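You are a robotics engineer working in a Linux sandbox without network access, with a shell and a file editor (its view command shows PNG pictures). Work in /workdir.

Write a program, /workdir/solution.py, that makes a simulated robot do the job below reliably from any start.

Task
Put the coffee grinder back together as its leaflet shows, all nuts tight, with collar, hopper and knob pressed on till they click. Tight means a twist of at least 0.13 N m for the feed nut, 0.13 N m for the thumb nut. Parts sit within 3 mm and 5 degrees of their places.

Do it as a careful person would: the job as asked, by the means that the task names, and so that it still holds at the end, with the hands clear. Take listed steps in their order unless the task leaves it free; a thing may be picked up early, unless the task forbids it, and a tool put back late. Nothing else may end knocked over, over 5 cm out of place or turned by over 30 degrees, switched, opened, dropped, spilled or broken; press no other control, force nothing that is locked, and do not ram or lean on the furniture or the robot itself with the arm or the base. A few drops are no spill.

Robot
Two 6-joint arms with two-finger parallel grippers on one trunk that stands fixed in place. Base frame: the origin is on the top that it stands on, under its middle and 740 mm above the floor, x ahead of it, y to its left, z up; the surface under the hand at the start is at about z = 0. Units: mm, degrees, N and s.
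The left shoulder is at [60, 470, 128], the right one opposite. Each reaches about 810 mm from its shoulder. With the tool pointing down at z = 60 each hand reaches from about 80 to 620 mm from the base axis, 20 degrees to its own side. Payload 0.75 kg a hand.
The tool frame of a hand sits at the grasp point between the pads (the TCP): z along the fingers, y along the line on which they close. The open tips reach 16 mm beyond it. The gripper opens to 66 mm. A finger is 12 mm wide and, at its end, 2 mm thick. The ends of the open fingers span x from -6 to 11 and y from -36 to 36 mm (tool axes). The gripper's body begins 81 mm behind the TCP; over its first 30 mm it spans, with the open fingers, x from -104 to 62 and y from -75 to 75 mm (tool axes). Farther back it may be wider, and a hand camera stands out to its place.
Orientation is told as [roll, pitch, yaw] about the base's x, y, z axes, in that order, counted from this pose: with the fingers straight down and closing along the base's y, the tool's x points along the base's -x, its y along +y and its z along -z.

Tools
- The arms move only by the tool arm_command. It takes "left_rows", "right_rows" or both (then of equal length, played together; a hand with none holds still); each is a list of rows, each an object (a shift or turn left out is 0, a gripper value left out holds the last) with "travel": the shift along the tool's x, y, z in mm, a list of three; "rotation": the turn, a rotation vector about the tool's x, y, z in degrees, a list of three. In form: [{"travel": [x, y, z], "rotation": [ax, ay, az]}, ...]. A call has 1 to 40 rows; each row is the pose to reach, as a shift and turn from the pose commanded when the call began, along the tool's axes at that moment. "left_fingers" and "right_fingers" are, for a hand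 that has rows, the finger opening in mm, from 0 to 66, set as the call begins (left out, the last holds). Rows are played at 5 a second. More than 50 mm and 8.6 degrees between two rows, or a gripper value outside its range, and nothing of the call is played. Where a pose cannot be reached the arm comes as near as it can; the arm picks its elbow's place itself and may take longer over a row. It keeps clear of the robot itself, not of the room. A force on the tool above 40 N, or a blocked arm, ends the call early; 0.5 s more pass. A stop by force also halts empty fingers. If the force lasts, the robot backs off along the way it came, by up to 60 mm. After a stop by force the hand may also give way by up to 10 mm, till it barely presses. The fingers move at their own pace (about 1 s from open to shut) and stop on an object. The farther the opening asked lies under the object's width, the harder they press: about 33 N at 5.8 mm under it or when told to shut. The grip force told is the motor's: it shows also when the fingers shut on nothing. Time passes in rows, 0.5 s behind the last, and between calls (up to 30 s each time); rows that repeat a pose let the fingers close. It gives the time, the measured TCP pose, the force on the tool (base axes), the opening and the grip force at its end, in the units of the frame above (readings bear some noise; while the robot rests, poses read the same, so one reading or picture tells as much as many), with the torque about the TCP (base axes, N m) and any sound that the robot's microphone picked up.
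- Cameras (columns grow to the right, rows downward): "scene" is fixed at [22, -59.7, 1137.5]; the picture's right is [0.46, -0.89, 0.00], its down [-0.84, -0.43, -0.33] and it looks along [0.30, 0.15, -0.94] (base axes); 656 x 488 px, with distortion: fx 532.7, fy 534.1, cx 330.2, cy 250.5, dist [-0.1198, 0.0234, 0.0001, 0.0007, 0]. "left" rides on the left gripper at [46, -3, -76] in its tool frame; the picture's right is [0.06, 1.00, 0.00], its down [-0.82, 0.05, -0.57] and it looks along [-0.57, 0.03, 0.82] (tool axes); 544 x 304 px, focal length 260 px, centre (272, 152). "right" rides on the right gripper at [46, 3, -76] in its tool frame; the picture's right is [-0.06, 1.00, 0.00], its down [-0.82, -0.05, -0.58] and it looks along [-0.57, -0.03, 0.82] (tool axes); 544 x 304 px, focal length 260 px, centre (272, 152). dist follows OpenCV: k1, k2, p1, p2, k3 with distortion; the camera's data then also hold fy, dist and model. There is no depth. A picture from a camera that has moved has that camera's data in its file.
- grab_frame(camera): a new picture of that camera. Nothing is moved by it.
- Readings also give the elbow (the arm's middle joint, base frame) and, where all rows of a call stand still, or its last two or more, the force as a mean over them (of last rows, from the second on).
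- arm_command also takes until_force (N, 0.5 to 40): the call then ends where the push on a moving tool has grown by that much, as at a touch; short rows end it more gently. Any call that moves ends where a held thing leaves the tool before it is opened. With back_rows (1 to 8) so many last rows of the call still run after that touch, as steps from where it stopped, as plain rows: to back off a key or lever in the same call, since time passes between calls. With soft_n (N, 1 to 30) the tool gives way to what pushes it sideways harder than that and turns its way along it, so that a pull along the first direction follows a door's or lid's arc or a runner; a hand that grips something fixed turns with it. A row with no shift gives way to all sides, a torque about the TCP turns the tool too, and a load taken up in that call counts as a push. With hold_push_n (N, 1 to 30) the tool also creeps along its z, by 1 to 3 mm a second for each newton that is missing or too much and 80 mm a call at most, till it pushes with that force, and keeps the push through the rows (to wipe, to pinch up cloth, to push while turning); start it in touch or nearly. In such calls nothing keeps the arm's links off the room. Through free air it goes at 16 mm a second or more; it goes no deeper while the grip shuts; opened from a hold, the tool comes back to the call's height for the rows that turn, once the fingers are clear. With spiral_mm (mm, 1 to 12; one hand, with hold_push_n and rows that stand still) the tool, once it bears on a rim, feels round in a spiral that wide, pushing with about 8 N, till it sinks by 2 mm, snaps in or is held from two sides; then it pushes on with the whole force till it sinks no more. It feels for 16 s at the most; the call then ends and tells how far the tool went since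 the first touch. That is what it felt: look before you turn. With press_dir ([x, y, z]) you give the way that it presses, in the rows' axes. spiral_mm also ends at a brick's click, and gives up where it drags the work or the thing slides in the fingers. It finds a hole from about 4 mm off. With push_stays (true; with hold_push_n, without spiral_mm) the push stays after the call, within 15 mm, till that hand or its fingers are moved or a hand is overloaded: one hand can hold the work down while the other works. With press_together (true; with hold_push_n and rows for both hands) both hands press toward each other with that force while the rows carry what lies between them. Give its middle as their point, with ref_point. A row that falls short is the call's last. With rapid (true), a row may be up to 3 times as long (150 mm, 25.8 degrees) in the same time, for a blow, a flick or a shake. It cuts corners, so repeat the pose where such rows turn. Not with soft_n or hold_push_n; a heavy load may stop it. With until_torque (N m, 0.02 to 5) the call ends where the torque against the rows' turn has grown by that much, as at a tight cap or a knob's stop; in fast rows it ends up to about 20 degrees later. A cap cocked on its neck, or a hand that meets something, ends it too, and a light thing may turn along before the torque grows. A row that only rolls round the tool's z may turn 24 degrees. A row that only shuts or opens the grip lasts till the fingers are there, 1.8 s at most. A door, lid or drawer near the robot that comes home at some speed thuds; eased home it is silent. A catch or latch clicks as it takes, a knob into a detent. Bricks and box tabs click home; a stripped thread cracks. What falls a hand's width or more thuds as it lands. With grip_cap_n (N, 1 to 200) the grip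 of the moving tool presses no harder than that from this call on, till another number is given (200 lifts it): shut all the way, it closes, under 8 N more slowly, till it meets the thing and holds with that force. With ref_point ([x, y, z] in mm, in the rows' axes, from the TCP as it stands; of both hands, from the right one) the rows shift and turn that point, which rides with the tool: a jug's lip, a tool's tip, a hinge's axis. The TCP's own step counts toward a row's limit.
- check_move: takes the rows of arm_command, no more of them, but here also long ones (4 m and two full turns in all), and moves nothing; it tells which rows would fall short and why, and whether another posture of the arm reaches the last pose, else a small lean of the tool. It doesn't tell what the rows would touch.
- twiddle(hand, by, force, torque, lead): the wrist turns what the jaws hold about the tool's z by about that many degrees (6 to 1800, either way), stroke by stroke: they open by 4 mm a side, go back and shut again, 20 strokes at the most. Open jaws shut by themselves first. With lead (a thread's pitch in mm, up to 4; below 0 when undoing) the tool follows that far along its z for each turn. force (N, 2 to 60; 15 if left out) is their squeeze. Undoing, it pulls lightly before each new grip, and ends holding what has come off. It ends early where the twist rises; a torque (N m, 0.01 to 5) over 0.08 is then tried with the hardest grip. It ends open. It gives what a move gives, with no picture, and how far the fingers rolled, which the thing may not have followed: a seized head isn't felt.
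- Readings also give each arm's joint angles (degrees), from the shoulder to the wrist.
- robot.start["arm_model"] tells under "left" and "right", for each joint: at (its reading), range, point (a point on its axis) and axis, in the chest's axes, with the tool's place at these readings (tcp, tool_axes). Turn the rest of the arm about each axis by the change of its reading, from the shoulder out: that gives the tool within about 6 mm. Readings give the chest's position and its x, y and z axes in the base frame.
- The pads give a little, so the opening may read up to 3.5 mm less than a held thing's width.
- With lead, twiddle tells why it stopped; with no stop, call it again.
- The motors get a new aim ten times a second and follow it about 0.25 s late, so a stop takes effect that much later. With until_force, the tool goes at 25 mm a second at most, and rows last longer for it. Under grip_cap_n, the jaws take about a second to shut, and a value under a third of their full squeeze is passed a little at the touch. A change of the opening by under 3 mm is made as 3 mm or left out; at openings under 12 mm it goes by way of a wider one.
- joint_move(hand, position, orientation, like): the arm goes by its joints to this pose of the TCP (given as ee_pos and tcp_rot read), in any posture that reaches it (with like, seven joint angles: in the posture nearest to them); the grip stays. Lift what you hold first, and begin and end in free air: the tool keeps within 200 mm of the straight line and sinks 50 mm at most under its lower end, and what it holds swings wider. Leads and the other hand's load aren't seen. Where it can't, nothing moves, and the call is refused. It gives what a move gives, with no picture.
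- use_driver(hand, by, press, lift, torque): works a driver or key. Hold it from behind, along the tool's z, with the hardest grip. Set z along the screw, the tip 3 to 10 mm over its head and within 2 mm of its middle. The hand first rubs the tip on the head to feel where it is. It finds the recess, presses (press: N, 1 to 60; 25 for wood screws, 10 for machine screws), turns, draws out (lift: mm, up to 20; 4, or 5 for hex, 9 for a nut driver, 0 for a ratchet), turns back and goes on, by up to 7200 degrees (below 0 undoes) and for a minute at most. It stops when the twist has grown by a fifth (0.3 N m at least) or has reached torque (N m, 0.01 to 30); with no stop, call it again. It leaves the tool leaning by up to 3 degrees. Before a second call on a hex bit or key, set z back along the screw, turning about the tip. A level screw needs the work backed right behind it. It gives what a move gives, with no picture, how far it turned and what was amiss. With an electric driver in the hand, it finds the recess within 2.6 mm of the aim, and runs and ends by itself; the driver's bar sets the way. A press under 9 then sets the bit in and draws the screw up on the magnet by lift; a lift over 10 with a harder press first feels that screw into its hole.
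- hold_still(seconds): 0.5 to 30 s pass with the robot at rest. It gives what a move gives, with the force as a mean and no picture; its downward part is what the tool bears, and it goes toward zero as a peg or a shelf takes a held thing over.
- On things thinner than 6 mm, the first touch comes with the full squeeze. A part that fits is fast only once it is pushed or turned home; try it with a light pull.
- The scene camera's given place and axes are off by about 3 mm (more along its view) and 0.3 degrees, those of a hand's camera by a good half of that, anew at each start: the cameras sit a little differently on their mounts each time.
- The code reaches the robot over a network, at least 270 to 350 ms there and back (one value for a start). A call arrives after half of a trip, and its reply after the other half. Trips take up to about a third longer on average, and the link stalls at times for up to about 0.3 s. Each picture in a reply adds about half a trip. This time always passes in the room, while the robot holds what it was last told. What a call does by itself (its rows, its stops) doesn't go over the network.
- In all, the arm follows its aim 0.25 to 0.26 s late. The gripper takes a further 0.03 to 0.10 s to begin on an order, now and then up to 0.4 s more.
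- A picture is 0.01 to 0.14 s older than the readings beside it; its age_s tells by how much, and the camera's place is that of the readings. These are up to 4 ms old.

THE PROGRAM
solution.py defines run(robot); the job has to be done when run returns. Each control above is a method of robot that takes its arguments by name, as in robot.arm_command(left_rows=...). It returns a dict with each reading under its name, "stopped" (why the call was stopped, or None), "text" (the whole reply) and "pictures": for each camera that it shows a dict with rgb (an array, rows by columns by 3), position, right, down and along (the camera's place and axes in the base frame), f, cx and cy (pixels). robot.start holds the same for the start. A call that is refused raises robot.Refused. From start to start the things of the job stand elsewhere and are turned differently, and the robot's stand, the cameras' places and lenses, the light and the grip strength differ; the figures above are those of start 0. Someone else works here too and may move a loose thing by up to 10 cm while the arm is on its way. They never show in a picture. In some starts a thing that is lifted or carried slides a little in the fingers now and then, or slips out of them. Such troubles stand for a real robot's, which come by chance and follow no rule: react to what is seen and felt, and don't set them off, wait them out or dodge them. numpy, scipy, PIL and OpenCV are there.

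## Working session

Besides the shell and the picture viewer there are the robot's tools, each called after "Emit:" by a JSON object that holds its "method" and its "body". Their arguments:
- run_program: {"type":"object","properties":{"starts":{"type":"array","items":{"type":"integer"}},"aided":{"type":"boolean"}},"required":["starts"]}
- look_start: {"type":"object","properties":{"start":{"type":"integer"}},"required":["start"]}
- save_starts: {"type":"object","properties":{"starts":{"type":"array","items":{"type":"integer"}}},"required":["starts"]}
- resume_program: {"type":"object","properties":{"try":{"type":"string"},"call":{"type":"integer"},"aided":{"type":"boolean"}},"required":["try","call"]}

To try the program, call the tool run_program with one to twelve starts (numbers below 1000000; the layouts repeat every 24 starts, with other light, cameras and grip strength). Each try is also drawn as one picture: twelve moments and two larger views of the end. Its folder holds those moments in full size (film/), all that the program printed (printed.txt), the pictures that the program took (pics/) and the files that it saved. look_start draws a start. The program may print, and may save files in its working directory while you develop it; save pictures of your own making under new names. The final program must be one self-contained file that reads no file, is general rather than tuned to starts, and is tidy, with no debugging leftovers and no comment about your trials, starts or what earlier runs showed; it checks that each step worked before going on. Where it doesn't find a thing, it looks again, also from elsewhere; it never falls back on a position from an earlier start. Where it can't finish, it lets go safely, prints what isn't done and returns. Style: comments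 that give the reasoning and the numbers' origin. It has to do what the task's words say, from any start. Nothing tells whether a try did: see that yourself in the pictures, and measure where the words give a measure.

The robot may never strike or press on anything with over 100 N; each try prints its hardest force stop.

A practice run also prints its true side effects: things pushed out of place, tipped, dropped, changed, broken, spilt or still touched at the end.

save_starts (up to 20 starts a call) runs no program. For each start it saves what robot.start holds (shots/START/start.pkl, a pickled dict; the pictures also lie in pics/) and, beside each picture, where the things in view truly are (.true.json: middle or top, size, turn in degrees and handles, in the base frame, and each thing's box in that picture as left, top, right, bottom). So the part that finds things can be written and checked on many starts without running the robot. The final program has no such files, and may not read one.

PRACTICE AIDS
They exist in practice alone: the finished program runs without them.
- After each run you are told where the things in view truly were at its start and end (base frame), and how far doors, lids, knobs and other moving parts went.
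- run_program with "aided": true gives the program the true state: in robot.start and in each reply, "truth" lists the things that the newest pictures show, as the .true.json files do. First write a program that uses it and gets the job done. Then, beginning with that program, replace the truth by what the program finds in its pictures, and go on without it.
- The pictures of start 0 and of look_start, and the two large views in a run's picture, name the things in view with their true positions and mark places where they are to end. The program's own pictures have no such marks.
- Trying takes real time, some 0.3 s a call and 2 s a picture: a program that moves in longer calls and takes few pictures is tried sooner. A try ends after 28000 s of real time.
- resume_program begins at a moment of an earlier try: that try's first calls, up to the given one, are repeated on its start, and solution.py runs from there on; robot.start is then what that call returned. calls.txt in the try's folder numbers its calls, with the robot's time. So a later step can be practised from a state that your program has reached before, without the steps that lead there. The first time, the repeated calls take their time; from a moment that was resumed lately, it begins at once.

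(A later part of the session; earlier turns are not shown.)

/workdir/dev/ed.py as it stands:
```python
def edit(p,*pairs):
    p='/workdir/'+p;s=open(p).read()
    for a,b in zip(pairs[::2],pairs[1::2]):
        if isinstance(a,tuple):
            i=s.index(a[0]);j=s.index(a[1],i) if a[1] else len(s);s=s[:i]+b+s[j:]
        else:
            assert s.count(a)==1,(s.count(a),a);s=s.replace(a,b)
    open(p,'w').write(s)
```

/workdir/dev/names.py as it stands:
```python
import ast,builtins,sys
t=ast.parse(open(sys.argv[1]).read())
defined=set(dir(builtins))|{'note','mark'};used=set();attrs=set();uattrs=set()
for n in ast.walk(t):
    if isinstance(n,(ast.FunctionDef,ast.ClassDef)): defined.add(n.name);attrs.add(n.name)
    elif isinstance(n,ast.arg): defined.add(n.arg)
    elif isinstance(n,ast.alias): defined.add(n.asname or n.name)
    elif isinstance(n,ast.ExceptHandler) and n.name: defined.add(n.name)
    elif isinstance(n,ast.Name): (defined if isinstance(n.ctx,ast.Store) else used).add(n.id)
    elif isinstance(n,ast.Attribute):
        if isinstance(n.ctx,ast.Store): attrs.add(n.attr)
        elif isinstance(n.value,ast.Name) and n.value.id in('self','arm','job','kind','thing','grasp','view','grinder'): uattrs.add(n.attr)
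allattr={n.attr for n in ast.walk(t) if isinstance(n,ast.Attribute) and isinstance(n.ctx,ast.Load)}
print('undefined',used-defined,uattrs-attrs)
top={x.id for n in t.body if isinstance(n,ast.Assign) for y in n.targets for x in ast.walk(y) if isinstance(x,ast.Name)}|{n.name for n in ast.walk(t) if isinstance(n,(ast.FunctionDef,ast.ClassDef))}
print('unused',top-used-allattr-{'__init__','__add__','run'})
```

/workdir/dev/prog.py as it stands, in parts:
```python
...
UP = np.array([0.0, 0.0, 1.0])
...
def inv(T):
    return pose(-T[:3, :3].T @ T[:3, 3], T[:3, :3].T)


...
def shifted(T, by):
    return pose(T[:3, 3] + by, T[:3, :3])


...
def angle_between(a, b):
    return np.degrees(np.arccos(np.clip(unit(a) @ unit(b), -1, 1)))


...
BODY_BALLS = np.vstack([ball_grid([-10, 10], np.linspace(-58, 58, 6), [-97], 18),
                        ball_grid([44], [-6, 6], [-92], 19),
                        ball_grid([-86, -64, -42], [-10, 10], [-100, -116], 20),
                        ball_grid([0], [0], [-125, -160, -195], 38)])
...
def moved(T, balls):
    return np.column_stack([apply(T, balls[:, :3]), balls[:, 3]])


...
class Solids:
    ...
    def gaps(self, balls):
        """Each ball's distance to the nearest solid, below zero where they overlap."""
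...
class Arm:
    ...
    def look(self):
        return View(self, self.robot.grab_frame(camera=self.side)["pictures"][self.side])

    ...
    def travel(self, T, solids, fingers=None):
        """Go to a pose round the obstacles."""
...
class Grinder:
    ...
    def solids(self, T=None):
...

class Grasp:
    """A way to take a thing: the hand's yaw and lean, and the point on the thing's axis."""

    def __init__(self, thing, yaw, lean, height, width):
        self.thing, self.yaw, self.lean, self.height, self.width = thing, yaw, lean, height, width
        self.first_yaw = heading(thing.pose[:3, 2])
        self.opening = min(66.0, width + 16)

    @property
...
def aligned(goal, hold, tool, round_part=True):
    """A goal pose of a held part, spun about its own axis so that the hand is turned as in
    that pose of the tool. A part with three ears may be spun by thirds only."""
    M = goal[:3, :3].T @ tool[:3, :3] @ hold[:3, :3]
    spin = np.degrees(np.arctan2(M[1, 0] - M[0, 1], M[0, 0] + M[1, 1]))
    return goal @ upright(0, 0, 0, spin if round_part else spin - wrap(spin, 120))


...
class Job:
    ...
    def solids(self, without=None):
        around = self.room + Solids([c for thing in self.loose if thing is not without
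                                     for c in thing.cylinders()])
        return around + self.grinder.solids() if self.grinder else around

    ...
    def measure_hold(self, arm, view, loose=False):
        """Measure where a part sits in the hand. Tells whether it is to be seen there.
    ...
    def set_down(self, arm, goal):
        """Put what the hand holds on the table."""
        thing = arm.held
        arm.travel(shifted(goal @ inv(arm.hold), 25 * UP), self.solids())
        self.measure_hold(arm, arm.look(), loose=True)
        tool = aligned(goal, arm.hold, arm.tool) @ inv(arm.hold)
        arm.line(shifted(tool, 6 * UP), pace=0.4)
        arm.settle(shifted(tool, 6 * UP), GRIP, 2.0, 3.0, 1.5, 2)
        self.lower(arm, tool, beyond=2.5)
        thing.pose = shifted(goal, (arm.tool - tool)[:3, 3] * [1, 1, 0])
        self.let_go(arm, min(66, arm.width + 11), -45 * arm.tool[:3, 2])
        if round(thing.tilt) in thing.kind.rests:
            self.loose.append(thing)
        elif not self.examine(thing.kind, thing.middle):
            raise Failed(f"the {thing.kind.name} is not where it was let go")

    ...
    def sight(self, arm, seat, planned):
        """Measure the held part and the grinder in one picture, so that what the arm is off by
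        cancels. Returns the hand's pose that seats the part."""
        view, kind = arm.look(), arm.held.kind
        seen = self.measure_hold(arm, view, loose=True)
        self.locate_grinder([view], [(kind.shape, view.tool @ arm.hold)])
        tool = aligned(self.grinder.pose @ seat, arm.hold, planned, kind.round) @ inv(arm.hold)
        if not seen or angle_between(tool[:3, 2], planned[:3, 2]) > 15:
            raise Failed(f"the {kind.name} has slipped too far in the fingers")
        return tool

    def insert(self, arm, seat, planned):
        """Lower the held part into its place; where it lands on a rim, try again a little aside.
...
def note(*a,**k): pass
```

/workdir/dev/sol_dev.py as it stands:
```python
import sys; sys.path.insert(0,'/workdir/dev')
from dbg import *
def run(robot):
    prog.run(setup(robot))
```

View /tmp/a.png

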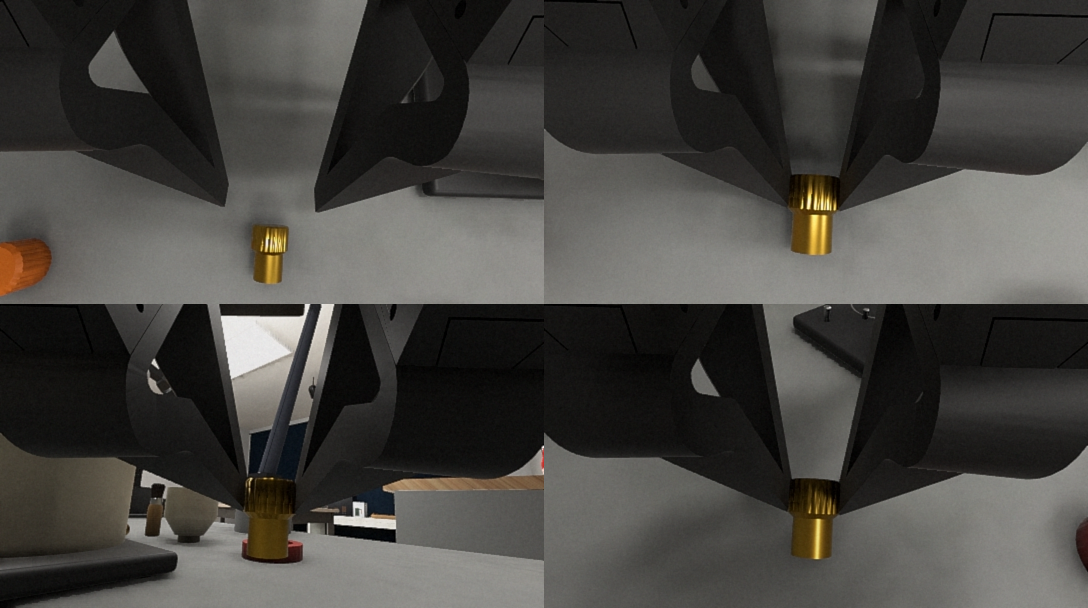

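```bash
cd /workdir; grep -h "stage thumb" runs/035*/log.txt | awk '{print $8,$9,$NF}' | sort | uniq -c; grep -h "SLID" runs/035*/log.txt | cut -c1-160; grep -h -A7 "stage thumb" runs/035_start0/log.txt | cut -c1-150 | head -50
```

```text
      1 -12 26.80 90
     17 -24 19.40 0
      1 -24 26.80 90
      5 0 19.40 90
      2 0 26.80 90
      2 12 26.80 90
      1 24 19.40 90
      1 36 26.80 90
      4 45 19.40 0
      1 54 19.40 0
289 hold die spring 0.45 0.68 [-0.5 0.2 0.1] [0.1 -2.8 0.0] 11.20 SLID TRUE [3.8 -1.5 0.6] tilt 0
309 hold die spring 0.44 0.68 [-0.7 -0.0 1.0] [0.0 -2.9 -0.0] 11.00 SLID TRUE [3.7 -4.2 0.5] tilt 1
355 hold die spring 0.35 0.64 [-0.8 -0.0 1.8] [0.2 -2.1 0.0] 11.20 SLID TRUE [3.5 -4.2 2.1] tilt 0
381 hold die spring 0.35 0.63 [-0.6 0.2 0.1] [0.2 -3.7 0.0] 11.20 SLID TRUE [2.4 -0.1 1.0] tilt 1
539 hold thumb nut 0.44 0.77 [0.1 0.0 1.5] [-0.1 3.0 -0.4] 26.30 SLID TRUE [3.3 -1.0 0.3] tilt 89
773 hold thumb nut 0.42 0.74 [-1.2 -0.1 0.5] [0.1 -0.0 0.1] 26.30 SLID TRUE [2.7 -0.9 0.9] tilt 90
1027 hold brush 0.42 0.58 [-0.4 -0.2 1.5] [0.3 -0.9 0.1] 16.60 SLID TRUE [3.0 -0.4 -0.8] tilt 1
324 hold die spring 0.34 0.66 [-1.0 0.0 1.1] [0.2 -2.9 0.0] 10.60 SLID TRUE [-5.9 -2.8 2.2] tilt 0
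341 stage thumb nut left 7.39 110.96 -24 19.40 [290.0 230.0 0.0] 0
344 locate thumb nut 0.48 0.70 [0.2 -0.4 0.0] 0.40 TRUE [3.3 -1.3 0.4] tilt 90
350 shut 18.20 19.40 [-0.7 0.7 1.3]
351 hold thumb nut 0.50 0.75 [-0.4 0.4 -0.2] [-0.0 -0.1 0.1] 18.20  TRUE [3.0 -2.0 -0.3] tilt 90
355 held thumb nut 0.54 18.20 TRUE [3.0 -2.1 -0.0] tilt 0
357 lower [-0.6 -0.6 0.4] [-2.1 1.5 6.2]
358 lower [-0.6 -0.7 0.4] [1.1 2.2 9.0]
361 fetch thumb nut left 9.96 9.95 315 0 9.97 -54.11
--
452 stage thumb nut right 13.55 434.44 12 26.80 [152.6 115.4 9.6] 90
455 locate thumb nut 0.48 0.76 [0.2 -0.2 -0.0] 1.03 TRUE [47.0 115.9 1.4] tilt 0
461 shut 26.40 26.80 [0.6 -1.1 0.6]
462 hold thumb nut 0.43 0.69 [-0.4 0.2 0.2] [0.3 -0.0 -0.3] 26.40  TRUE [46.4 115.6 1.4] tilt 0
465 held thumb nut 0.47 26.40 TRUE [-2.7 -105.7 -27.3] tilt 0
467 lower [1.7 0.4 1.2] [0.5 2.5 4.7]
468 lower [1.6 0.8 -0.1] [0.6 -0.5 7.6]
471 stage thumb nut left 14.27 160.00 -24 19.40 [90.0 160.0 0.0] 0
476 locate thumb nut 0.48 0.66 [-0.8 -1.7 0.0] 0.62 TRUE [3.4 -0.7 0.4] tilt 90
479 shut 17.80 19.40 [1.2 0.4 0.7]
480 hold thumb nut 0.52 0.79 [-1.0 0.4 -0.4] [0.0 -0.1 -0.0] 17.80  TRUE [3.2 -0.8 -0.1] tilt 90
484 held thumb nut 0.58 17.80 TRUE [44.4 -145.0 -25.8] tilt 0
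486 lower [1.2 1.3 0.8] [0.3 1.2 4.4]
487 lower [1.1 1.3 0.6] [0.4 3.6 12.6]
490 fetch thumb nut left 9.95 9.95 270 0 9.93 -68.85
--
593 stage thumb nut right 7.32 10.38 36 26.80 [87.4 145.4 9.6] 90
596 locate thumb nut 0.49 0.75 [0.5 0.4 0.0] 1.92 TRUE [2.5 -2.1 0.4] tilt 90
602 shut 26.40 26.80 [0.7 -1.3 2.0]
603 hold thumb nut 0.47 0.77 [-0.9 0.1 0.2] [0.0 -0.0 0.2] 26.40  TRUE [3.1 -2.1 0.4] tilt 90
607 held thumb nut 0.51 26.40 TRUE [4.2 0.5 -0.9] tilt 89
609 lower [-1.1 -1.0 1.1] [0.2 1.3 5.1]
610 lower [-0.7 -0.5 0.9] [0.0 -6.5 9.0]
613 stage thumb nut left 14.62 20.00 -24 19.40 [100.0 200.0 0.0] 0
617 locate thumb nut 0.48 0.74 [-0.6 -1.4 0.0] 0.59 TRUE [4.4 -0.1 0.4] tilt 90
622 shut 17.80 19.40 [-0.7 -0.4 0.7]
623 hold thumb nut 0.53 0.77 [0.1 0.3 0.1] [0.1 -0.1 -0.3] 17.80  TRUE [4.0 -0.3 0.2] tilt 90
626 held thumb nut 0.57 17.80 TRUE [3.8 -1.2 0.8] tilt 1
628 lower [0.2 -0.5 0.6] [1.3 6.7 10.0]
629 lower [0.2 -0.5 0.6] [-1.3 2.4 11.2]
632 fetch thumb nut left 9.95 9.96 285 0 9.94 -63.90
```

```bash
cd /workdir; cat > /tmp/e3.py <<'EOF'
import sys; sys.path.insert(0,'/workdir/dev')
from ed import edit
edit('src/h_plan.py',
'''class Grasp:''','''def body_fits(T, solids):
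    """Whether the gripper's body has room in a pose that was corrected after planning."""
    balls = moved(T, BODY_BALLS)
    return min(solids.gaps(balls).min(), (balls[:, 2] - balls[:, 3]).min()) > 3


class Grasp:''')
edit('src/i_job.py',
'''        thing = arm.held
        arm.travel(shifted(goal @ inv(arm.hold), 25 * UP), self.solids())
        self.measure_hold(arm, arm.look(), loose=True)
        tool = aligned(goal, arm.hold, arm.tool) @ inv(arm.hold)
''','''        thing, planned = arm.held, goal @ inv(arm.hold)
        arm.travel(shifted(planned, 25 * UP), self.solids())
        self.measure_hold(arm, arm.look(), loose=True)
        tool = aligned(goal, arm.hold, arm.tool) @ inv(arm.hold)
        if not body_fits(tool, self.solids()):
            note("no room for the slide")
            tool = planned  # there is no room to follow a swing: it is let down as it hangs
''',
'''        if not seen or angle_between(tool[:3, 2], planned[:3, 2]) > 15:
''','''        swing = angle_between(tool[:3, 2], planned[:3, 2])
        if not seen or swing > 15 or swing > 4 and not body_fits(tool, self.solids()):
''')
EOF
python /tmp/e3.py && python dev/build.py && python dev/names.py dev/prog.py; cp dev/sol_dev.py solution.py
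```

```text
undefined set() {'CELL'}
unused set()
```

Emit:
{"method": "run_program", "body": {"starts": [9,10,12,13,14,15,16,17], "aided": true}}

```text
start 9: the program ran to its end; ended at 2197 s after 1030 calls; force stops 0; side effects: none; picture: runs/041_start9/film.png
truly, at the start (base frame, mm): grinder motor base middle [372.0, 7.0, 88.0], turned 97.0 degrees; thrust washer middle [84.0, 285.0, 4.0], turned 153.0 degrees; burr carrier middle [167.0, 277.0, 6.0], turned 152.0 degrees; lower burr middle [292.0, 278.0, 4.0], turned 42.0 degrees; die spring middle [314.0, 408.0, 8.0], turned -128.0 degrees; die spring middle [378.0, 442.0, 8.0], turned -74.0 degrees; upper burr holder middle [443.0, 246.0, 17.0], turned -74.0 degrees; bean guard middle [338.0, -337.0, 11.0], turned 31.0 degrees; hopper lid middle [553.0, 33.0, 15.0], turned -65.0 degrees; grounds spout middle [444.0, 365.0, 21.0], turned -80.0 degrees; cleaning brush middle [187.0, -20.0, 34.0], turned 108.0 degrees; dosing cup middle [274.0, -226.0, 28.0], turned -45.0 degrees; feed nut middle [104.0, 151.0, 13.0], turned 72.0 degrees; thumb nut middle [392.0, 139.0, 10.0], turned -66.0 degrees; thumb nut middle [236.0, -3.0, 10.0], turned -138.0 degrees; thumb nut middle [103.0, 88.0, 10.0], turned 50.0 degrees
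truly, at the end (base frame, mm): grinder motor base middle [345.0, 89.0, 88.0], turned 84.0 degrees; die spring middle [329.0, 53.0, 150.0], turned -154.0 degrees; upper burr holder middle [314.0, 85.0, 164.0], turned -156.0 degrees; hopper lid middle [311.0, 92.0, 242.0], turned -91.0 degrees; grounds spout middle [388.0, 85.0, 116.0], turned -54.0 degrees; cleaning brush middle [403.0, 24.0, 48.0], turned 133.0 degrees; dosing cup middle [402.0, 85.0, 42.0], turned -93.0 degrees; thumb nut middle [336.0, 126.0, 179.0], turned -105.0 degrees; thumb nut middle [329.0, 54.0, 179.0], turned -20.0 degrees; thumb nut middle [269.0, 96.0, 179.0], turned -1.0 degrees; grind collar middle [311.0, 92.0, 172.0], turned -79.0 degrees; bean hopper middle [311.0, 92.0, 203.0], turned -165.0 degrees; speed knob middle [414.0, 140.0, 24.0], turned -4.0 degrees; glass carafe middle [245.0, -510.0, 30.0], turned -90.0 degrees; carafe collar middle [255.0, -425.0, 8.0], turned -90.0 degrees; filter disc middle [330.0, -510.0, 22.0], turned -90.0 degrees
The grinder is put together.

start 10: the program ran to its end; ended at 1991 s after 941 calls; force stops 0; side effects: none; picture: runs/041_start10/film.png
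truly, at the start (base frame, mm): grinder motor base middle [370.0, 82.0, 88.0], turned -92.0 degrees; burr carrier middle [287.0, 502.0, 6.0], turned -13.0 degrees; lower burr middle [204.0, 111.0, 4.0], turned 19.0 degrees; die spring middle [437.0, 228.0, 8.0], turned -140.0 degrees; die spring middle [386.0, 196.0, 8.0], turned 24.0 degrees; die spring middle [205.0, 165.0, 8.0], turned 149.0 degrees; upper burr holder middle [406.0, 325.0, 17.0], turned -56.0 degrees; bean guard middle [275.0, -217.0, 11.0], turned 124.0 degrees; hopper lid middle [563.0, -65.0, 15.0], turned 143.0 degrees; grounds spout middle [176.0, 337.0, 21.0], turned 23.0 degrees; cleaning brush middle [320.0, -80.0, 34.0], turned 49.0 degrees; dosing cup middle [457.0, -102.0, 28.0], turned 30.0 degrees; feed nut middle [524.0, 126.0, 13.0], turned -116.0 degrees; thumb nut middle [325.0, -26.0, 10.0], turned 8.0 degrees; thumb nut middle [226.0, 218.0, 10.0], turned 21.0 degrees; thumb nut middle [368.0, -145.0, 10.0], turned 33.0 degrees
truly, at the end (base frame, mm): grinder motor base middle [359.0, 144.0, 88.0], turned -86.0 degrees; burr carrier middle [392.0, 147.0, 139.0], turned -72.0 degrees; lower burr middle [392.0, 147.0, 141.0], turned 82.0 degrees; die spring middle [375.0, 108.0, 150.0], turned 160.0 degrees; upper burr holder middle [401.0, 146.0, 164.0], turned -87.0 degrees; hopper lid middle [392.0, 146.0, 242.0], turned -163.0 degrees; grounds spout middle [315.0, 141.0, 116.0], turned -104.0 degrees; cleaning brush middle [291.0, 197.0, 48.0], turned 33.0 degrees; dosing cup middle [303.0, 139.0, 42.0], turned 105.0 degrees; thumb nut middle [435.0, 149.0, 179.0], turned -21.0 degrees; thumb nut middle [374.0, 109.0, 179.0], turned 39.0 degrees; thumb nut middle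 [369.0, 181.0, 179.0], turned -29.0 degrees; grind collar middle [392.0, 146.0, 172.0], turned 122.0 degrees; bean hopper middle [392.0, 146.0, 203.0], turned -55.0 degrees; speed knob middle [299.0, 82.0, 24.0], turned -102.0 degrees; glass carafe middle [245.0, -460.0, 30.0], turned -90.0 degrees
The grinder is put together.

start 12: the program ran to its end; ended at 2469 s after 1108 calls; force stops 0; side effects: none; picture: runs/041_start12/film.png
truly, at the start (base frame, mm): grinder motor base middle [372.0, 203.0, 88.0], turned -91.0 degrees; thrust washer middle [158.0, 149.0, 4.0], turned -165.0 degrees; burr carrier middle [88.0, 276.0, 6.0], turned -2.0 degrees; lower burr middle [269.0, 353.0, 4.0], turned 7.0 degrees; die spring middle [390.0, 319.0, 8.0], turned 19.0 degrees; upper burr holder middle [433.0, 463.0, 17.0], turned -42.0 degrees; bean guard middle [306.0, -131.0, 11.0], turned -174.0 degrees; hopper lid middle [506.0, -73.0, 15.0], turned 87.0 degrees; grounds spout middle [128.0, 199.0, 21.0], turned 122.0 degrees; cleaning brush middle [533.0, 100.0, 34.0], turned -114.0 degrees; dosing cup middle [92.0, 36.0, 28.0], turned -173.0 degrees; feed nut middle [387.0, 613.0, 13.0], turned -111.0 degrees; thumb nut middle [214.0, 120.0, 10.0], turned 39.0 degrees; thumb nut middle [377.0, -78.0, 10.0], turned 58.0 degrees; thumb nut middle [224.0, 185.0, 10.0], turned -81.0 degrees; grind collar middle [344.0, 4.0, 7.0], turned -15.0 degrees
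truly, at the end (base frame, mm): grinder motor base middle [371.0, 204.0, 88.0], turned -91.0 degrees; die spring middle [384.0, 240.0, 150.0], turned -60.0 degrees; upper burr holder middle [413.0, 203.0, 164.0], turned -91.0 degrees; hopper lid middle [404.0, 204.0, 242.0], turned 136.0 degrees; grounds spout middle [327.0, 204.0, 116.0], turned 60.0 degrees; cleaning brush middle [309.0, 262.0, 48.0], turned -35.0 degrees; dosing cup middle [317.0, 205.0, 42.0], turned 84.0 degrees; feed nut middle [405.0, 203.0, 158.0], turned -163.0 degrees; thumb nut middle [384.0, 167.0, 179.0], turned 15.0 degrees; thumb nut middle [385.0, 240.0, 179.0], turned 23.0 degrees; grind collar middle [405.0, 203.0, 172.0], turned 44.0 degrees; bean hopper middle [405.0, 203.0, 203.0], turned -34.0 degrees; speed knob middle [307.0, 147.0, 24.0], turned -17.0 degrees; amber grounds glass middle [335.0, -445.0, 28.0], turned -90.0 degrees; cork coaster middle [240.0, -450.0, 4.0], turned -90.0 degrees; glass carafe middle [245.0, -360.0, 30.0], turned -90.0 degrees
Looking again: no hand can bring the thumb nut nearer.
Looking again: the bean guard is not where it was.
The grinder is put together.

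start 13: the program ran to its end; ended at 2621 s after 1170 calls; force stops 0; side effects: none; picture: runs/041_start13/film.png
truly, at the start (base frame, mm): grinder motor base middle [349.0, 59.0, 88.0], turned -96.0 degrees; thrust washer middle [492.0, 1.0, 4.0], turned -95.0 degrees; burr carrier middle [282.0, 509.0, 6.0], turned -63.0 degrees; lower burr middle [384.0, 346.0, 4.0], turned -179.0 degrees; die spring middle [223.0, -82.0, 8.0], turned -76.0 degrees; die spring middle [209.0, 265.0, 8.0], turned -180.0 degrees; die spring middle [181.0, 219.0, 8.0], turned 54.0 degrees; upper burr holder middle [426.0, 502.0, 17.0], turned 15.0 degrees; bean guard middle [565.0, -151.0, 11.0], turned -135.0 degrees; hopper lid middle [376.0, -223.0, 15.0], turned -67.0 degrees; grounds spout middle [109.0, 346.0, 21.0], turned 148.0 degrees; cleaning brush middle [183.0, 9.0, 34.0], turned 92.0 degrees; dosing cup middle [113.0, -60.0, 28.0], turned 22.0 degrees; feed nut middle [350.0, 216.0, 13.0], turned -24.0 degrees; thumb nut middle [103.0, 199.0, 10.0], turned 165.0 degrees; thumb nut middle [225.0, -181.0, 10.0], turned -115.0 degrees
truly, at the end (base frame, mm): grinder motor base middle [322.0, 107.0, 88.0], turned -94.0 degrees; burr carrier middle [355.0, 105.0, 139.0], turned -124.0 degrees; lower burr middle [355.0, 105.0, 141.0], turned -161.0 degrees; die spring middle [332.0, 71.0, 150.0], turned -164.0 degrees; upper burr holder middle [364.0, 104.0, 164.0], turned -94.0 degrees; hopper lid middle [356.0, 105.0, 242.0], turned 138.0 degrees; grounds spout middle [278.0, 110.0, 116.0], turned 44.0 degrees; cleaning brush middle [262.0, 169.0, 48.0], turned 89.0 degrees; dosing cup middle [267.0, 111.0, 42.0], turned 106.0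 degrees; thumb nut middle [332.0, 70.0, 179.0], turned 64.0 degrees; thumb nut middle [337.0, 143.0, 179.0], turned -19.0 degrees; grind collar middle [355.0, 105.0, 172.0], turned 149.0 degrees; bean hopper middle [355.0, 105.0, 203.0], turned 170.0 degrees; speed knob middle [254.0, 54.0, 24.0], turned 106.0 degrees; glass carafe middle [245.0, -460.0, 30.0], turned -90.0 degrees; amber grounds glass middle [335.0, -545.0, 28.0], turned -90.0 degrees
Looking again: stopped in row 5 (left hand): the held thing left the tool; the commanded pose is now the measured one.
Looking again: the thumb nut is not where it was.
The grinder is put together.

start 14: the program ran to its end; ended at 2247 s after 1049 calls; force stops 0; side effects: none; picture: runs/041_start14/film.png
truly, at the start (base frame, mm): grinder motor base middle [389.0, 84.0, 88.0], turned -87.0 degrees; thrust washer middle [338.0, 201.0, 4.0], turned -120.0 degrees; burr carrier middle [254.0, 256.0, 6.0], turned -124.0 degrees; lower burr middle [248.0, 469.0, 4.0], turned 70.0 degrees; die spring middle [441.0, 201.0, 8.0], turned 5.0 degrees; die spring middle [379.0, 264.0, 8.0], turned 2.0 degrees; upper burr holder middle [461.0, 285.0, 17.0], turned 88.0 degrees; bean guard middle [123.0, 42.0, 11.0], turned 139.0 degrees; hopper lid middle [581.0, -62.0, 15.0], turned -29.0 degrees; grounds spout middle [581.0, 89.0, 21.0], turned 24.0 degrees; cleaning brush middle [520.0, 88.0, 34.0], turned -93.0 degrees; dosing cup middle [292.0, -91.0, 28.0], turned 140.0 degrees; feed nut middle [220.0, -53.0, 13.0], turned -77.0 degrees; thumb nut middle [245.0, 6.0, 10.0], turned -73.0 degrees; thumb nut middle [375.0, -88.0, 10.0], turned -82.0 degrees; thumb nut middle [241.0, 134.0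, 10.0], turned 123.0 degrees
truly, at the end (base frame, mm): grinder motor base middle [360.0, 151.0, 88.0], turned -81.0 degrees; burr carrier middle [393.0, 156.0, 139.0], turned -145.0 degrees; lower burr middle [393.0, 157.0, 141.0], turned 79.0 degrees; die spring middle [379.0, 116.0, 150.0], turned -80.0 degrees; die spring middle [367.0, 188.0, 150.0], turned -89.0 degrees; upper burr holder middle [388.0, 162.0, 164.0], turned 38.0 degrees; hopper lid middle [393.0, 156.0, 242.0], turned 39.0 degrees; grounds spout middle [317.0, 144.0, 116.0], turned 57.0 degrees; cleaning brush middle [288.0, 198.0, 48.0], turned 35.0 degrees; dosing cup middle [306.0, 143.0, 42.0], turned 178.0 degrees; thumb nut middle [435.0, 162.0, 179.0], turned 165.0 degrees; thumb nut middle [367.0, 189.0, 179.0], turned 38.0 degrees; thumb nut middle [378.0, 117.0, 179.0], turned 40.0 degrees; grind collar middle [393.0, 156.0, 172.0], turned 123.0 degrees; bean hopper middle [393.0, 156.0, 203.0], turned 166.0 degrees; speed knob middle [305.0, 84.0, 24.0], turned 80.0 degrees
Looking again: stopped in row 5 (left hand): the held thing left the tool; the commanded pose is now the measured one.
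The grinder is put together.

start 15: the program ran to its end; ended at 2914 s after 1259 calls; force stops 0; side effects: none; picture: runs/041_start15/film.png
truly, at the start (base frame, mm): grinder motor base middle [348.0, 74.0, 88.0], turned -88.0 degrees; thrust washer middle [484.0, 123.0, 4.0], turned 51.0 degrees; burr carrier middle [339.0, 456.0, 6.0], turned -4.0 degrees; lower burr middle [101.0, 298.0, 4.0], turned 165.0 degrees; die spring middle [410.0, 344.0, 8.0], turned -96.0 degrees; upper burr holder middle [386.0, 255.0, 17.0], turned 93.0 degrees; bean guard middle [106.0, -151.0, 11.0], turned -59.0 degrees; hopper lid middle [480.0, -163.0, 15.0], turned -109.0 degrees; grounds spout middle [136.0, 139.0, 21.0], turned 18.0 degrees; cleaning brush middle [283.0, -45.0, 34.0], turned -10.0 degrees; dosing cup middle [339.0, -157.0, 28.0], turned -58.0 degrees; feed nut middle [140.0, 77.0, 13.0], turned -101.0 degrees; thumb nut middle [507.0, -75.0, 10.0], turned 120.0 degrees; thumb nut middle [410.0, -304.0, 10.0], turned 68.0 degrees; thumb nut middle [130.0, -33.0, 10.0], turned -9.0 degrees; grind collar middle [276.0, 226.0, 7.0], turned 63.0 degrees
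truly, at the end (base frame, mm): grinder motor base middle [335.0, 115.0, 88.0], turned -83.0 degrees; lower burr middle [368.0, 119.0, 141.0], turned -129.0 degrees; die spring middle [344.0, 152.0, 150.0], turned -166.0 degrees; upper burr holder middle [364.0, 126.0, 164.0], turned 37.0 degrees; hopper lid middle [368.0, 120.0, 242.0], turned 40.0 degrees; grounds spout middle [291.0, 110.0, 116.0], turned -76.0 degrees; cleaning brush middle [265.0, 164.0, 48.0], turned -24.0 degrees; dosing cup middle [280.0, 108.0, 42.0], turned 55.0 degrees; feed nut middle [369.0, 119.0, 158.0], turned -83.0 degrees; thumb nut middle [411.0, 124.0, 179.0], turned -49.0 degrees; thumb nut middle [344.0, 153.0, 179.0], turned -132.0 degrees; thumb nut middle [353.0, 80.0, 179.0], turned -115.0 degrees; grind collar middle [369.0, 119.0, 172.0], turned 11.0 degrees; bean hopper middle [369.0, 119.0, 203.0], turned 114.0 degrees; speed knob middle [279.0, 49.0, 24.0], turned 56.0 degrees; glass carafe middle [245.0, -510.0, 30.0], turned -90.0 degrees
Looking again: the fingers did not close on the burr carrier.
Looking again: no hand can bring the thumb nut nearer.
Looking again: no hand can bring the thumb nut nearer.
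Looking again: stopped in row 6 (right hand): the held thing left the tool; the commanded pose is now the measured one.
The grinder is put together.

start 16: the program ran to its end; ended at 1964 s after 911 calls; force stops 0; side effects: none; picture: runs/041_start16/film.png
truly, at the start (base frame, mm): grinder motor base middle [335.0, 92.0, 88.0], turned -99.0 degrees; thrust washer middle [268.0, 499.0, 4.0], turned -88.0 degrees; burr carrier middle [152.0, 192.0, 6.0], turned -87.0 degrees; lower burr middle [322.0, 310.0, 4.0], turned -82.0 degrees; die spring middle [371.0, -59.0, 8.0], turned 64.0 degrees; die spring middle [494.0, 17.0, 8.0], turned -153.0 degrees; upper burr holder middle [425.0, 366.0, 17.0], turned 98.0 degrees; bean guard middle [112.0, 53.0, 11.0], turned -96.0 degrees; hopper lid middle [570.0, -102.0, 15.0], turned 75.0 degrees; grounds spout middle [269.0, 422.0, 21.0], turned 107.0 degrees; cleaning brush middle [270.0, -42.0, 34.0], turned -15.0 degrees; dosing cup middle [373.0, -263.0, 28.0], turned 5.0 degrees; feed nut middle [122.0, 128.0, 13.0], turned 176.0 degrees; thumb nut middle [137.0, -172.0, 10.0], turned 172.0 degrees; thumb nut middle [416.0, -94.0, 10.0], turned -94.0 degrees; thumb nut middle [246.0, 216.0, 10.0], turned 48.0 degrees
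truly, at the end (base frame, mm): grinder motor base middle [324.0, 127.0, 88.0], turned -95.0 degrees; burr carrier middle [357.0, 125.0, 139.0], turned -60.0 degrees; lower burr middle [357.0, 125.0, 141.0], turned -56.0 degrees; die spring middle [333.0, 90.0, 150.0], turned 94.0 degrees; upper burr holder middle [353.0, 132.0, 164.0], turned 26.0 degrees; hopper lid middle [357.0, 125.0, 242.0], turned 141.0 degrees; grounds spout middle [280.0, 131.0, 116.0], turned -28.0 degrees; cleaning brush middle [265.0, 190.0, 48.0], turned -19.0 degrees; dosing cup middle [269.0, 131.0, 42.0], turned 53.0 degrees; thumb nut middle [339.0, 162.0, 179.0], turned 49.0 degrees; thumb nut middle [334.0, 90.0, 179.0], turned -61.0 degrees; grind collar middle [357.0, 125.0, 172.0], turned -50.0 degrees; bean hopper middle [357.0, 125.0, 203.0], turned 10.0 degrees; speed knob middle [255.0, 74.0, 24.0], turned 97.0 degrees; glass carafe middle [245.0, -460.0, 30.0], turned -90.0 degrees; amber grounds glass middle [335.0, -545.0, 28.0], turned -90.0 degrees
The grinder is put together.

start 17: the program ran to its end; ended at 1398 s after 610 calls; force stops 0; side effects: none; picture: runs/041_start17/film.png
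truly, at the start (base frame, mm): grinder motor base middle [359.0, 30.0, 88.0], turned -89.0 degrees; thrust washer middle [335.0, 248.0, 4.0], turned 137.0 degrees; burr carrier middle [145.0, 359.0, 6.0], turned -75.0 degrees; lower burr middle [49.0, 186.0, 4.0], turned -119.0 degrees; die spring middle [352.0, 392.0, 8.0], turned 110.0 degrees; die spring middle [325.0, 446.0, 8.0], turned -178.0 degrees; upper burr holder middle [443.0, 291.0, 17.0], turned 79.0 degrees; bean guard middle [176.0, 18.0, 11.0], turned -39.0 degrees; hopper lid middle [585.0, -16.0, 15.0], turned 43.0 degrees; grounds spout middle [264.0, 221.0, 21.0], turned -2.0 degrees; cleaning brush middle [307.0, -180.0, 34.0], turned 44.0 degrees; dosing cup middle [362.0, -268.0, 28.0], turned -172.0 degrees; feed nut middle [366.0, 174.0, 13.0], turned 124.0 degrees; thumb nut middle [247.0, -219.0, 10.0], turned -122.0 degrees; thumb nut middle [327.0, -123.0, 10.0], turned -179.0 degrees; thumb nut middle [245.0, -116.0, 10.0], turned -41.0 degrees
truly, at the end (base frame, mm): grinder motor base middle [318.0, 98.0, 88.0], turned -83.0 degrees; thrust washer middle [352.0, 103.0, 129.0], turned 175.0 degrees; burr carrier middle [145.0, 359.0, 6.0], turned -75.0 degrees; lower burr middle [49.0, 186.0, 4.0], turned -119.0 degrees; die spring middle [352.0, 392.0, 8.0], turned 110.0 degrees; die spring middle [325.0, 446.0, 8.0], turned -178.0 degrees; upper burr holder middle [443.0, 291.0, 17.0], turned 79.0 degrees; bean guard middle [176.0, 18.0, 11.0], turned -39.0 degrees; hopper lid middle [585.0, -16.0, 15.0], turned 43.0 degrees; grounds spout middle [264.0, 221.0, 21.0], turned -2.0 degrees; cleaning brush middle [307.0, -180.0, 34.0], turned 44.0 degrees; dosing cup middle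 [362.0, -268.0, 28.0], turned -172.0 degrees; feed nut middle [437.0, 410.0, 13.0], turned 166.0 degrees; thumb nut middle [247.0, -219.0, 10.0], turned -122.0 degrees; thumb nut middle [327.0, -123.0, 10.0], turned -179.0 degrees; thumb nut middle [245.0, -116.0, 10.0], turned -41.0 degrees
Looking again: the feed nut is not where it was.
Looking again: the fingers did not close on the burr carrier.
Looking again: the fingers did not close on the burr carrier.
Looking again: the fingers did not close on the burr carrier.
Looking again: the fingers did not close on the burr carrier.
Looking again: the fingers did not close on the burr carrier.
Stopped: the fingers did not close on the burr carrier. Not put in: burr carrier, lower burr, feed nut, die spring, die spring, die spring, upper burr holder, thumb nut, thumb nut, thumb nut, grind collar, hopper, bean guard, hopper lid, brush, knob, spout, dosing cup
```

```bash
cd /workdir; for s in 17 15 12 13 14; do echo == $s; grep -v " hunt " runs/041_start$s/log.txt | grep -B4 -A5 MISHAP | cut -c1-170 | head -62; done
```

```text
== 17
80 lower [0.4 2.5 1.6] [0.8 1.2 17.7]
83 slide [-42.5 73.6 0.0] 120.00 ['feed nut']
83 stage feed nut left 19.01 330 0 18.80 [440.0 410.0 0.0] 0
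86 locate feed nut -0.01 0.02 [-3.1 4.0 -0.0] 1.22 TRUE [75.4 -14.7 0.4] tilt 0
86 MISHAP the feed nut is not where it was
86 MARK mishap
147 gone feed nut 0.00
155 examine feed nut [443.6 164.2 11.9] 4 0.58 [443.1 164.1 12.4] 0.63
155 MARK again
155 slide [-42.5 73.6 0.0] 120.00 ['feed nut']
--
216 MARK seated
216 fetch burr carrier left 1.88 5.67 165 24 4.73 -47.73
219 locate burr carrier 0.66 0.73 [-0.8 -0.3 0.5] 0.53 TRUE [-1.6 -0.6 -0.7] tilt 0
225 shut 0.00 16.20 [-0.2 2.1 -12.5]
228 MISHAP the fingers did not close on the burr carrier
228 MARK mishap
297 MARK again
297 fetch burr carrier left 1.88 5.67 165 24 4.47 -47.85
299 locate burr carrier 0.68 0.73 [0.5 -0.2 0.3] 0.60 TRUE [-2.1 -0.4 -1.0] tilt 0
305 shut 0.00 16.20 [-0.0 2.4 -10.1]
308 MISHAP the fingers did not close on the burr carrier
308 MARK mishap
370 MARK again
370 fetch burr carrier left 1.88 5.67 165 24 4.76 -47.81
372 locate burr carrier 0.67 0.73 [-0.0 -0.3 0.1] 0.58 TRUE [-2.1 -0.1 -1.2] tilt 0
378 shut 0.00 16.20 [-0.3 2.5 -11.4]
381 MISHAP the fingers did not close on the burr carrier
381 MARK mishap
446 MARK again
446 fetch burr carrier left 1.88 5.67 165 24 4.78 -47.76
448 locate burr carrier 0.69 0.73 [0.2 0.2 0.1] 0.53 TRUE [-2.3 -0.3 -1.3] tilt 0
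454 shut 0.00 16.20 [-0.7 3.3 -10.7]
457 MISHAP the fingers did not close on the burr carrier
457 MARK mishap
524 MARK again
524 fetch burr carrier left 1.88 5.67 165 24 4.77 -47.80
526 locate burr carrier 0.68 0.71 [-0.1 0.0 0.1] 0.50 TRUE [-2.2 -0.3 -1.4] tilt 0
532 shut 0.00 16.20 [-0.4 2.4 -11.0]
535 MISHAP the fingers did not close on the burr carrier
535 MARK mishap
596 MARK again
596 fetch burr carrier left 1.88 5.67 165 24 4.77 -47.75
598 locate burr carrier 0.69 0.74 [-0.1 0.0 0.1] 0.51 TRUE [-2.1 -0.4 -1.4] tilt 0
605 shut 0.00 16.20 [-0.1 1.1 -11.0]
608 MISHAP the fingers did not close on the burr carrier
== 15
112 MARK seated
112 fetch burr carrier left 5.73 5.73 0 0 9.93 -44.92
114 locate burr carrier 0.67 0.74 [1.3 0.1 0.3] 1.32 TRUE [-2.2 -2.2 -0.5] tilt 0
118 shut 0.00 16.20 [0.4 -1.3 0.6]
121 MISHAP the fingers did not close on the burr carrier
121 MARK mishap
183 gone burr carrier 0.00
189 grinder 0.70 0.79 [-0.1 0.1 0.5] -0.03 [0.0 0.0 0.1 0.0] 0.70
189 inspect burr carrier 0.20 0.37 3.21 [0.9 -0.9 -0.7] 1.23 TRUE [-0.1 -1.9 -10.0] tilt 0
197 examine burr carrier [380.5 380.7 5.4] 4 0.74 [381.2 380.6 6.9] 0.11
--
657 twist 0.55 0.22 -35.25
662 grinder 0.62 0.70 [-0.4 0.1 0.2] -0.34 [0.1 0.1 0.4 0.3] 0.61
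662 inspect thumb nut 0.52 0.59 2.09 [-0.1 -0.5 -1.4] 0.19 TRUE [-0.3 -1.9 0.9] tilt 0
662 MARK seated
662 MISHAP no hand can bring the thumb nut nearer
662 MARK mishap
730 MARK again
730 MISHAP no hand can bring the thumb nut nearer
730 MARK mishap
793 gone thumb nut 0.30
799 grinder 0.70 0.77 [0.1 -0.1 -0.2] 0.01 [0.0 0.1 0.1 0.1] 0.70
799 inspect thumb nut 0.02 0.24 3.56 [-0.5 -3.6 2.4] 0.48 TRUE [24.4 -38.9 -23.2] tilt 0
808 examine thumb nut [410.5 -302.4 9.1] 4 0.45 [411.1 -302.4 9.1] 84.67
--
956 stage hopper right 17.66 45 0 60 [160.0 0.0 0.0] 0
960 locate hopper 0.71 0.77 [0.2 0.3 0.2] 1.34 TRUE [44.9 97.3 -1.9] tilt 0
964 shut 59.00 60 [0.3 0.9 0.5]
965 hold hopper 0.64 0.67 [-0.9 -0.6 0.4] [0.3 -0.5 0.0] 59.00  TRUE [45.6 96.4 -1.8] tilt 0
967 MISHAP stopped in row 6 (right hand): the held thing left the tool; the commanded pose is now the measured one
967 MARK mishap
1039 grinder 0.69 0.75 [-0.1 0.2 -0.3] 0.04 [0.1 0.1 0.1 0.1] 0.69
1039 inspect hopper 0.01 0.17 2.21 [-1.4 0.1 3.7] 0.83 TRUE [-2.3 -2.0 -34.6] tilt 0
1048 examine hopper [313.7 -267.7 25.9] 4 0.71 [314.0 -267.9 26.2] 56.24
1048 MARK again
== 12
556 twist 0.55 0.31 -36.51
561 grinder 0.58 0.67 [0.1 0.5 0.1] -0.30 [0.2 0.2 0.4 0.3] 0.58
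561 inspect thumb nut 0.45 0.57 2.59 [-0.4 -0.0 -1.9] 0.16 TRUE [0.9 3.2 1.6] tilt 0
561 MARK seated
561 MISHAP no hand can bring the thumb nut nearer
561 MARK mishap
633 gone thumb nut 0.26
639 grinder 0.68 0.70 [-0.0 -0.1 -0.7] -0.06 [0.0 0.1 0.1 0.1] 0.68
639 inspect thumb nut 0.06 0.24 3.55 [-2.4 -0.6 2.3] 0.66 TRUE [18.4 -34.4 -22.6] tilt 0
647 examine thumb nut [433.7 181.4 191.6] 4 0.06 [442.2 196.1 200.6] 90.20
--
834 lower [-0.9 -0.2 0.3] [0.9 5.0 7.6]
835 lower [-0.8 -0.2 0.3] [0.1 -2.7 8.4]
838 fetch bean guard left 5.03 5.07 285 0 9.96 -46.22
841 locate bean guard 0.01 0.06 [-0.7 -4.3 -0.0] 0.27 TRUE [-10.5 82.5 0.2] tilt 0
841 MISHAP the bean guard is not where it was
841 MARK mishap
911 gone bean guard 0.00
917 grinder 0.71 0.71 [-0.4 -0.0 0.2] 0.05 [0.0 0.0 0.1 0.1] 0.71
917 inspect bean guard 0.26 0.36 3.90 [0.3 -0.7 1.4] 1.08 TRUE [0.5 1.7 -12.9] tilt 0
925 examine bean guard [193.9 113.3 11.5] 4 0.71 [193.6 112.9 11.5] 0.10
== 13
159 locate lower burr 0.41 0.64 [0.1 0.4 0.2] 1.42 TRUE [3.4 -1.6 -0.2] tilt 0
165 shut 45.80 48 [0.4 -0.8 0.9]
166 hold lower burr 0.27 0.51 [0.4 -0.6 -0.2] [-0.0 -0.2 -0.0] 45.80  TRUE [3.2 -2.1 -0.6] tilt 0
167 MARK fetched
168 MISHAP stopped in row 5 (left hand): the held thing left the tool; the commanded pose is now the measured one
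168 MARK mishap
242 grinder 0.70 0.74 [0.0 0.2 -0.3] -0.03 [0.0 0.0 0.1 0.1] 0.70
242 inspect lower burr 0.53 0.46 14.85 [0.1 -0.8 -2.2] 0.63 TRUE [2.2 -1.6 0.8] tilt 0
250 examine lower burr [393.2 318.5 4.1] 4 0.44 [393.2 318.7 4.1] 0.42
250 MARK again
--
580 inspect thumb nut 0.52 0.45 2.90 [-0.5 -0.1 -1.6] 0.21 TRUE [2.1 -1.2 1.8] tilt 0
580 MARK seated
580 stage thumb nut right 11.86 65.38 -24 19.40 [250.0 -40.0 0.0] 0
583 locate thumb nut 0.01 0.04 [17.9 23.7 0.0] 3.76 TRUE [15.6 94.9 0.4] tilt 90
583 MISHAP the thumb nut is not where it was
583 MARK mishap
654 gone thumb nut -0.01
660 grinder 0.69 0.65 [0.1 0.2 -0.3] -0.13 [0.1 0.1 0.1 0.1] 0.69
660 inspect thumb nut 0.05 0.26 3.54 [0.1 -3.8 1.9] 0.24 TRUE [-39.6 -2.1 -22.5] tilt 0
668 examine thumb nut [242.5 -84.2 9.5] 4 0.60 [242.5 -84.4 9.5] 90.15
== 14
163 fetch burr carrier left 5.71 5.74 345 0 9.76 -36.01
165 locate burr carrier 0.69 0.76 [0.2 0.0 0.2] 1.43 TRUE [-2.0 0.6 -0.4] tilt 0
168 shut 16.20 16.20 [0.1 -1.2 0.2]
169 hold burr carrier 0.66 0.67 [0.1 0.4 -0.5] [0.1 -0.1 0.0] 16.20  TRUE [-1.9 1.2 -0.5] tilt 0
170 MISHAP stopped in row 5 (left hand): the held thing left the tool; the commanded pose is now the measured one
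170 MARK mishap
244 grinder 0.69 0.77 [-0.2 0.2 0.3] -0.08 [0.0 0.0 0.1 0.1] 0.69
244 inspect burr carrier 0.21 0.35 3.20 [1.2 -0.6 -0.1] 0.96 TRUE [-0.4 0.5 -10.4] tilt 0
252 examine burr carrier [255.2 254.6 6.0] 4 0.69 [255.1 254.7 6.7] 0.33
252 MARK again
```

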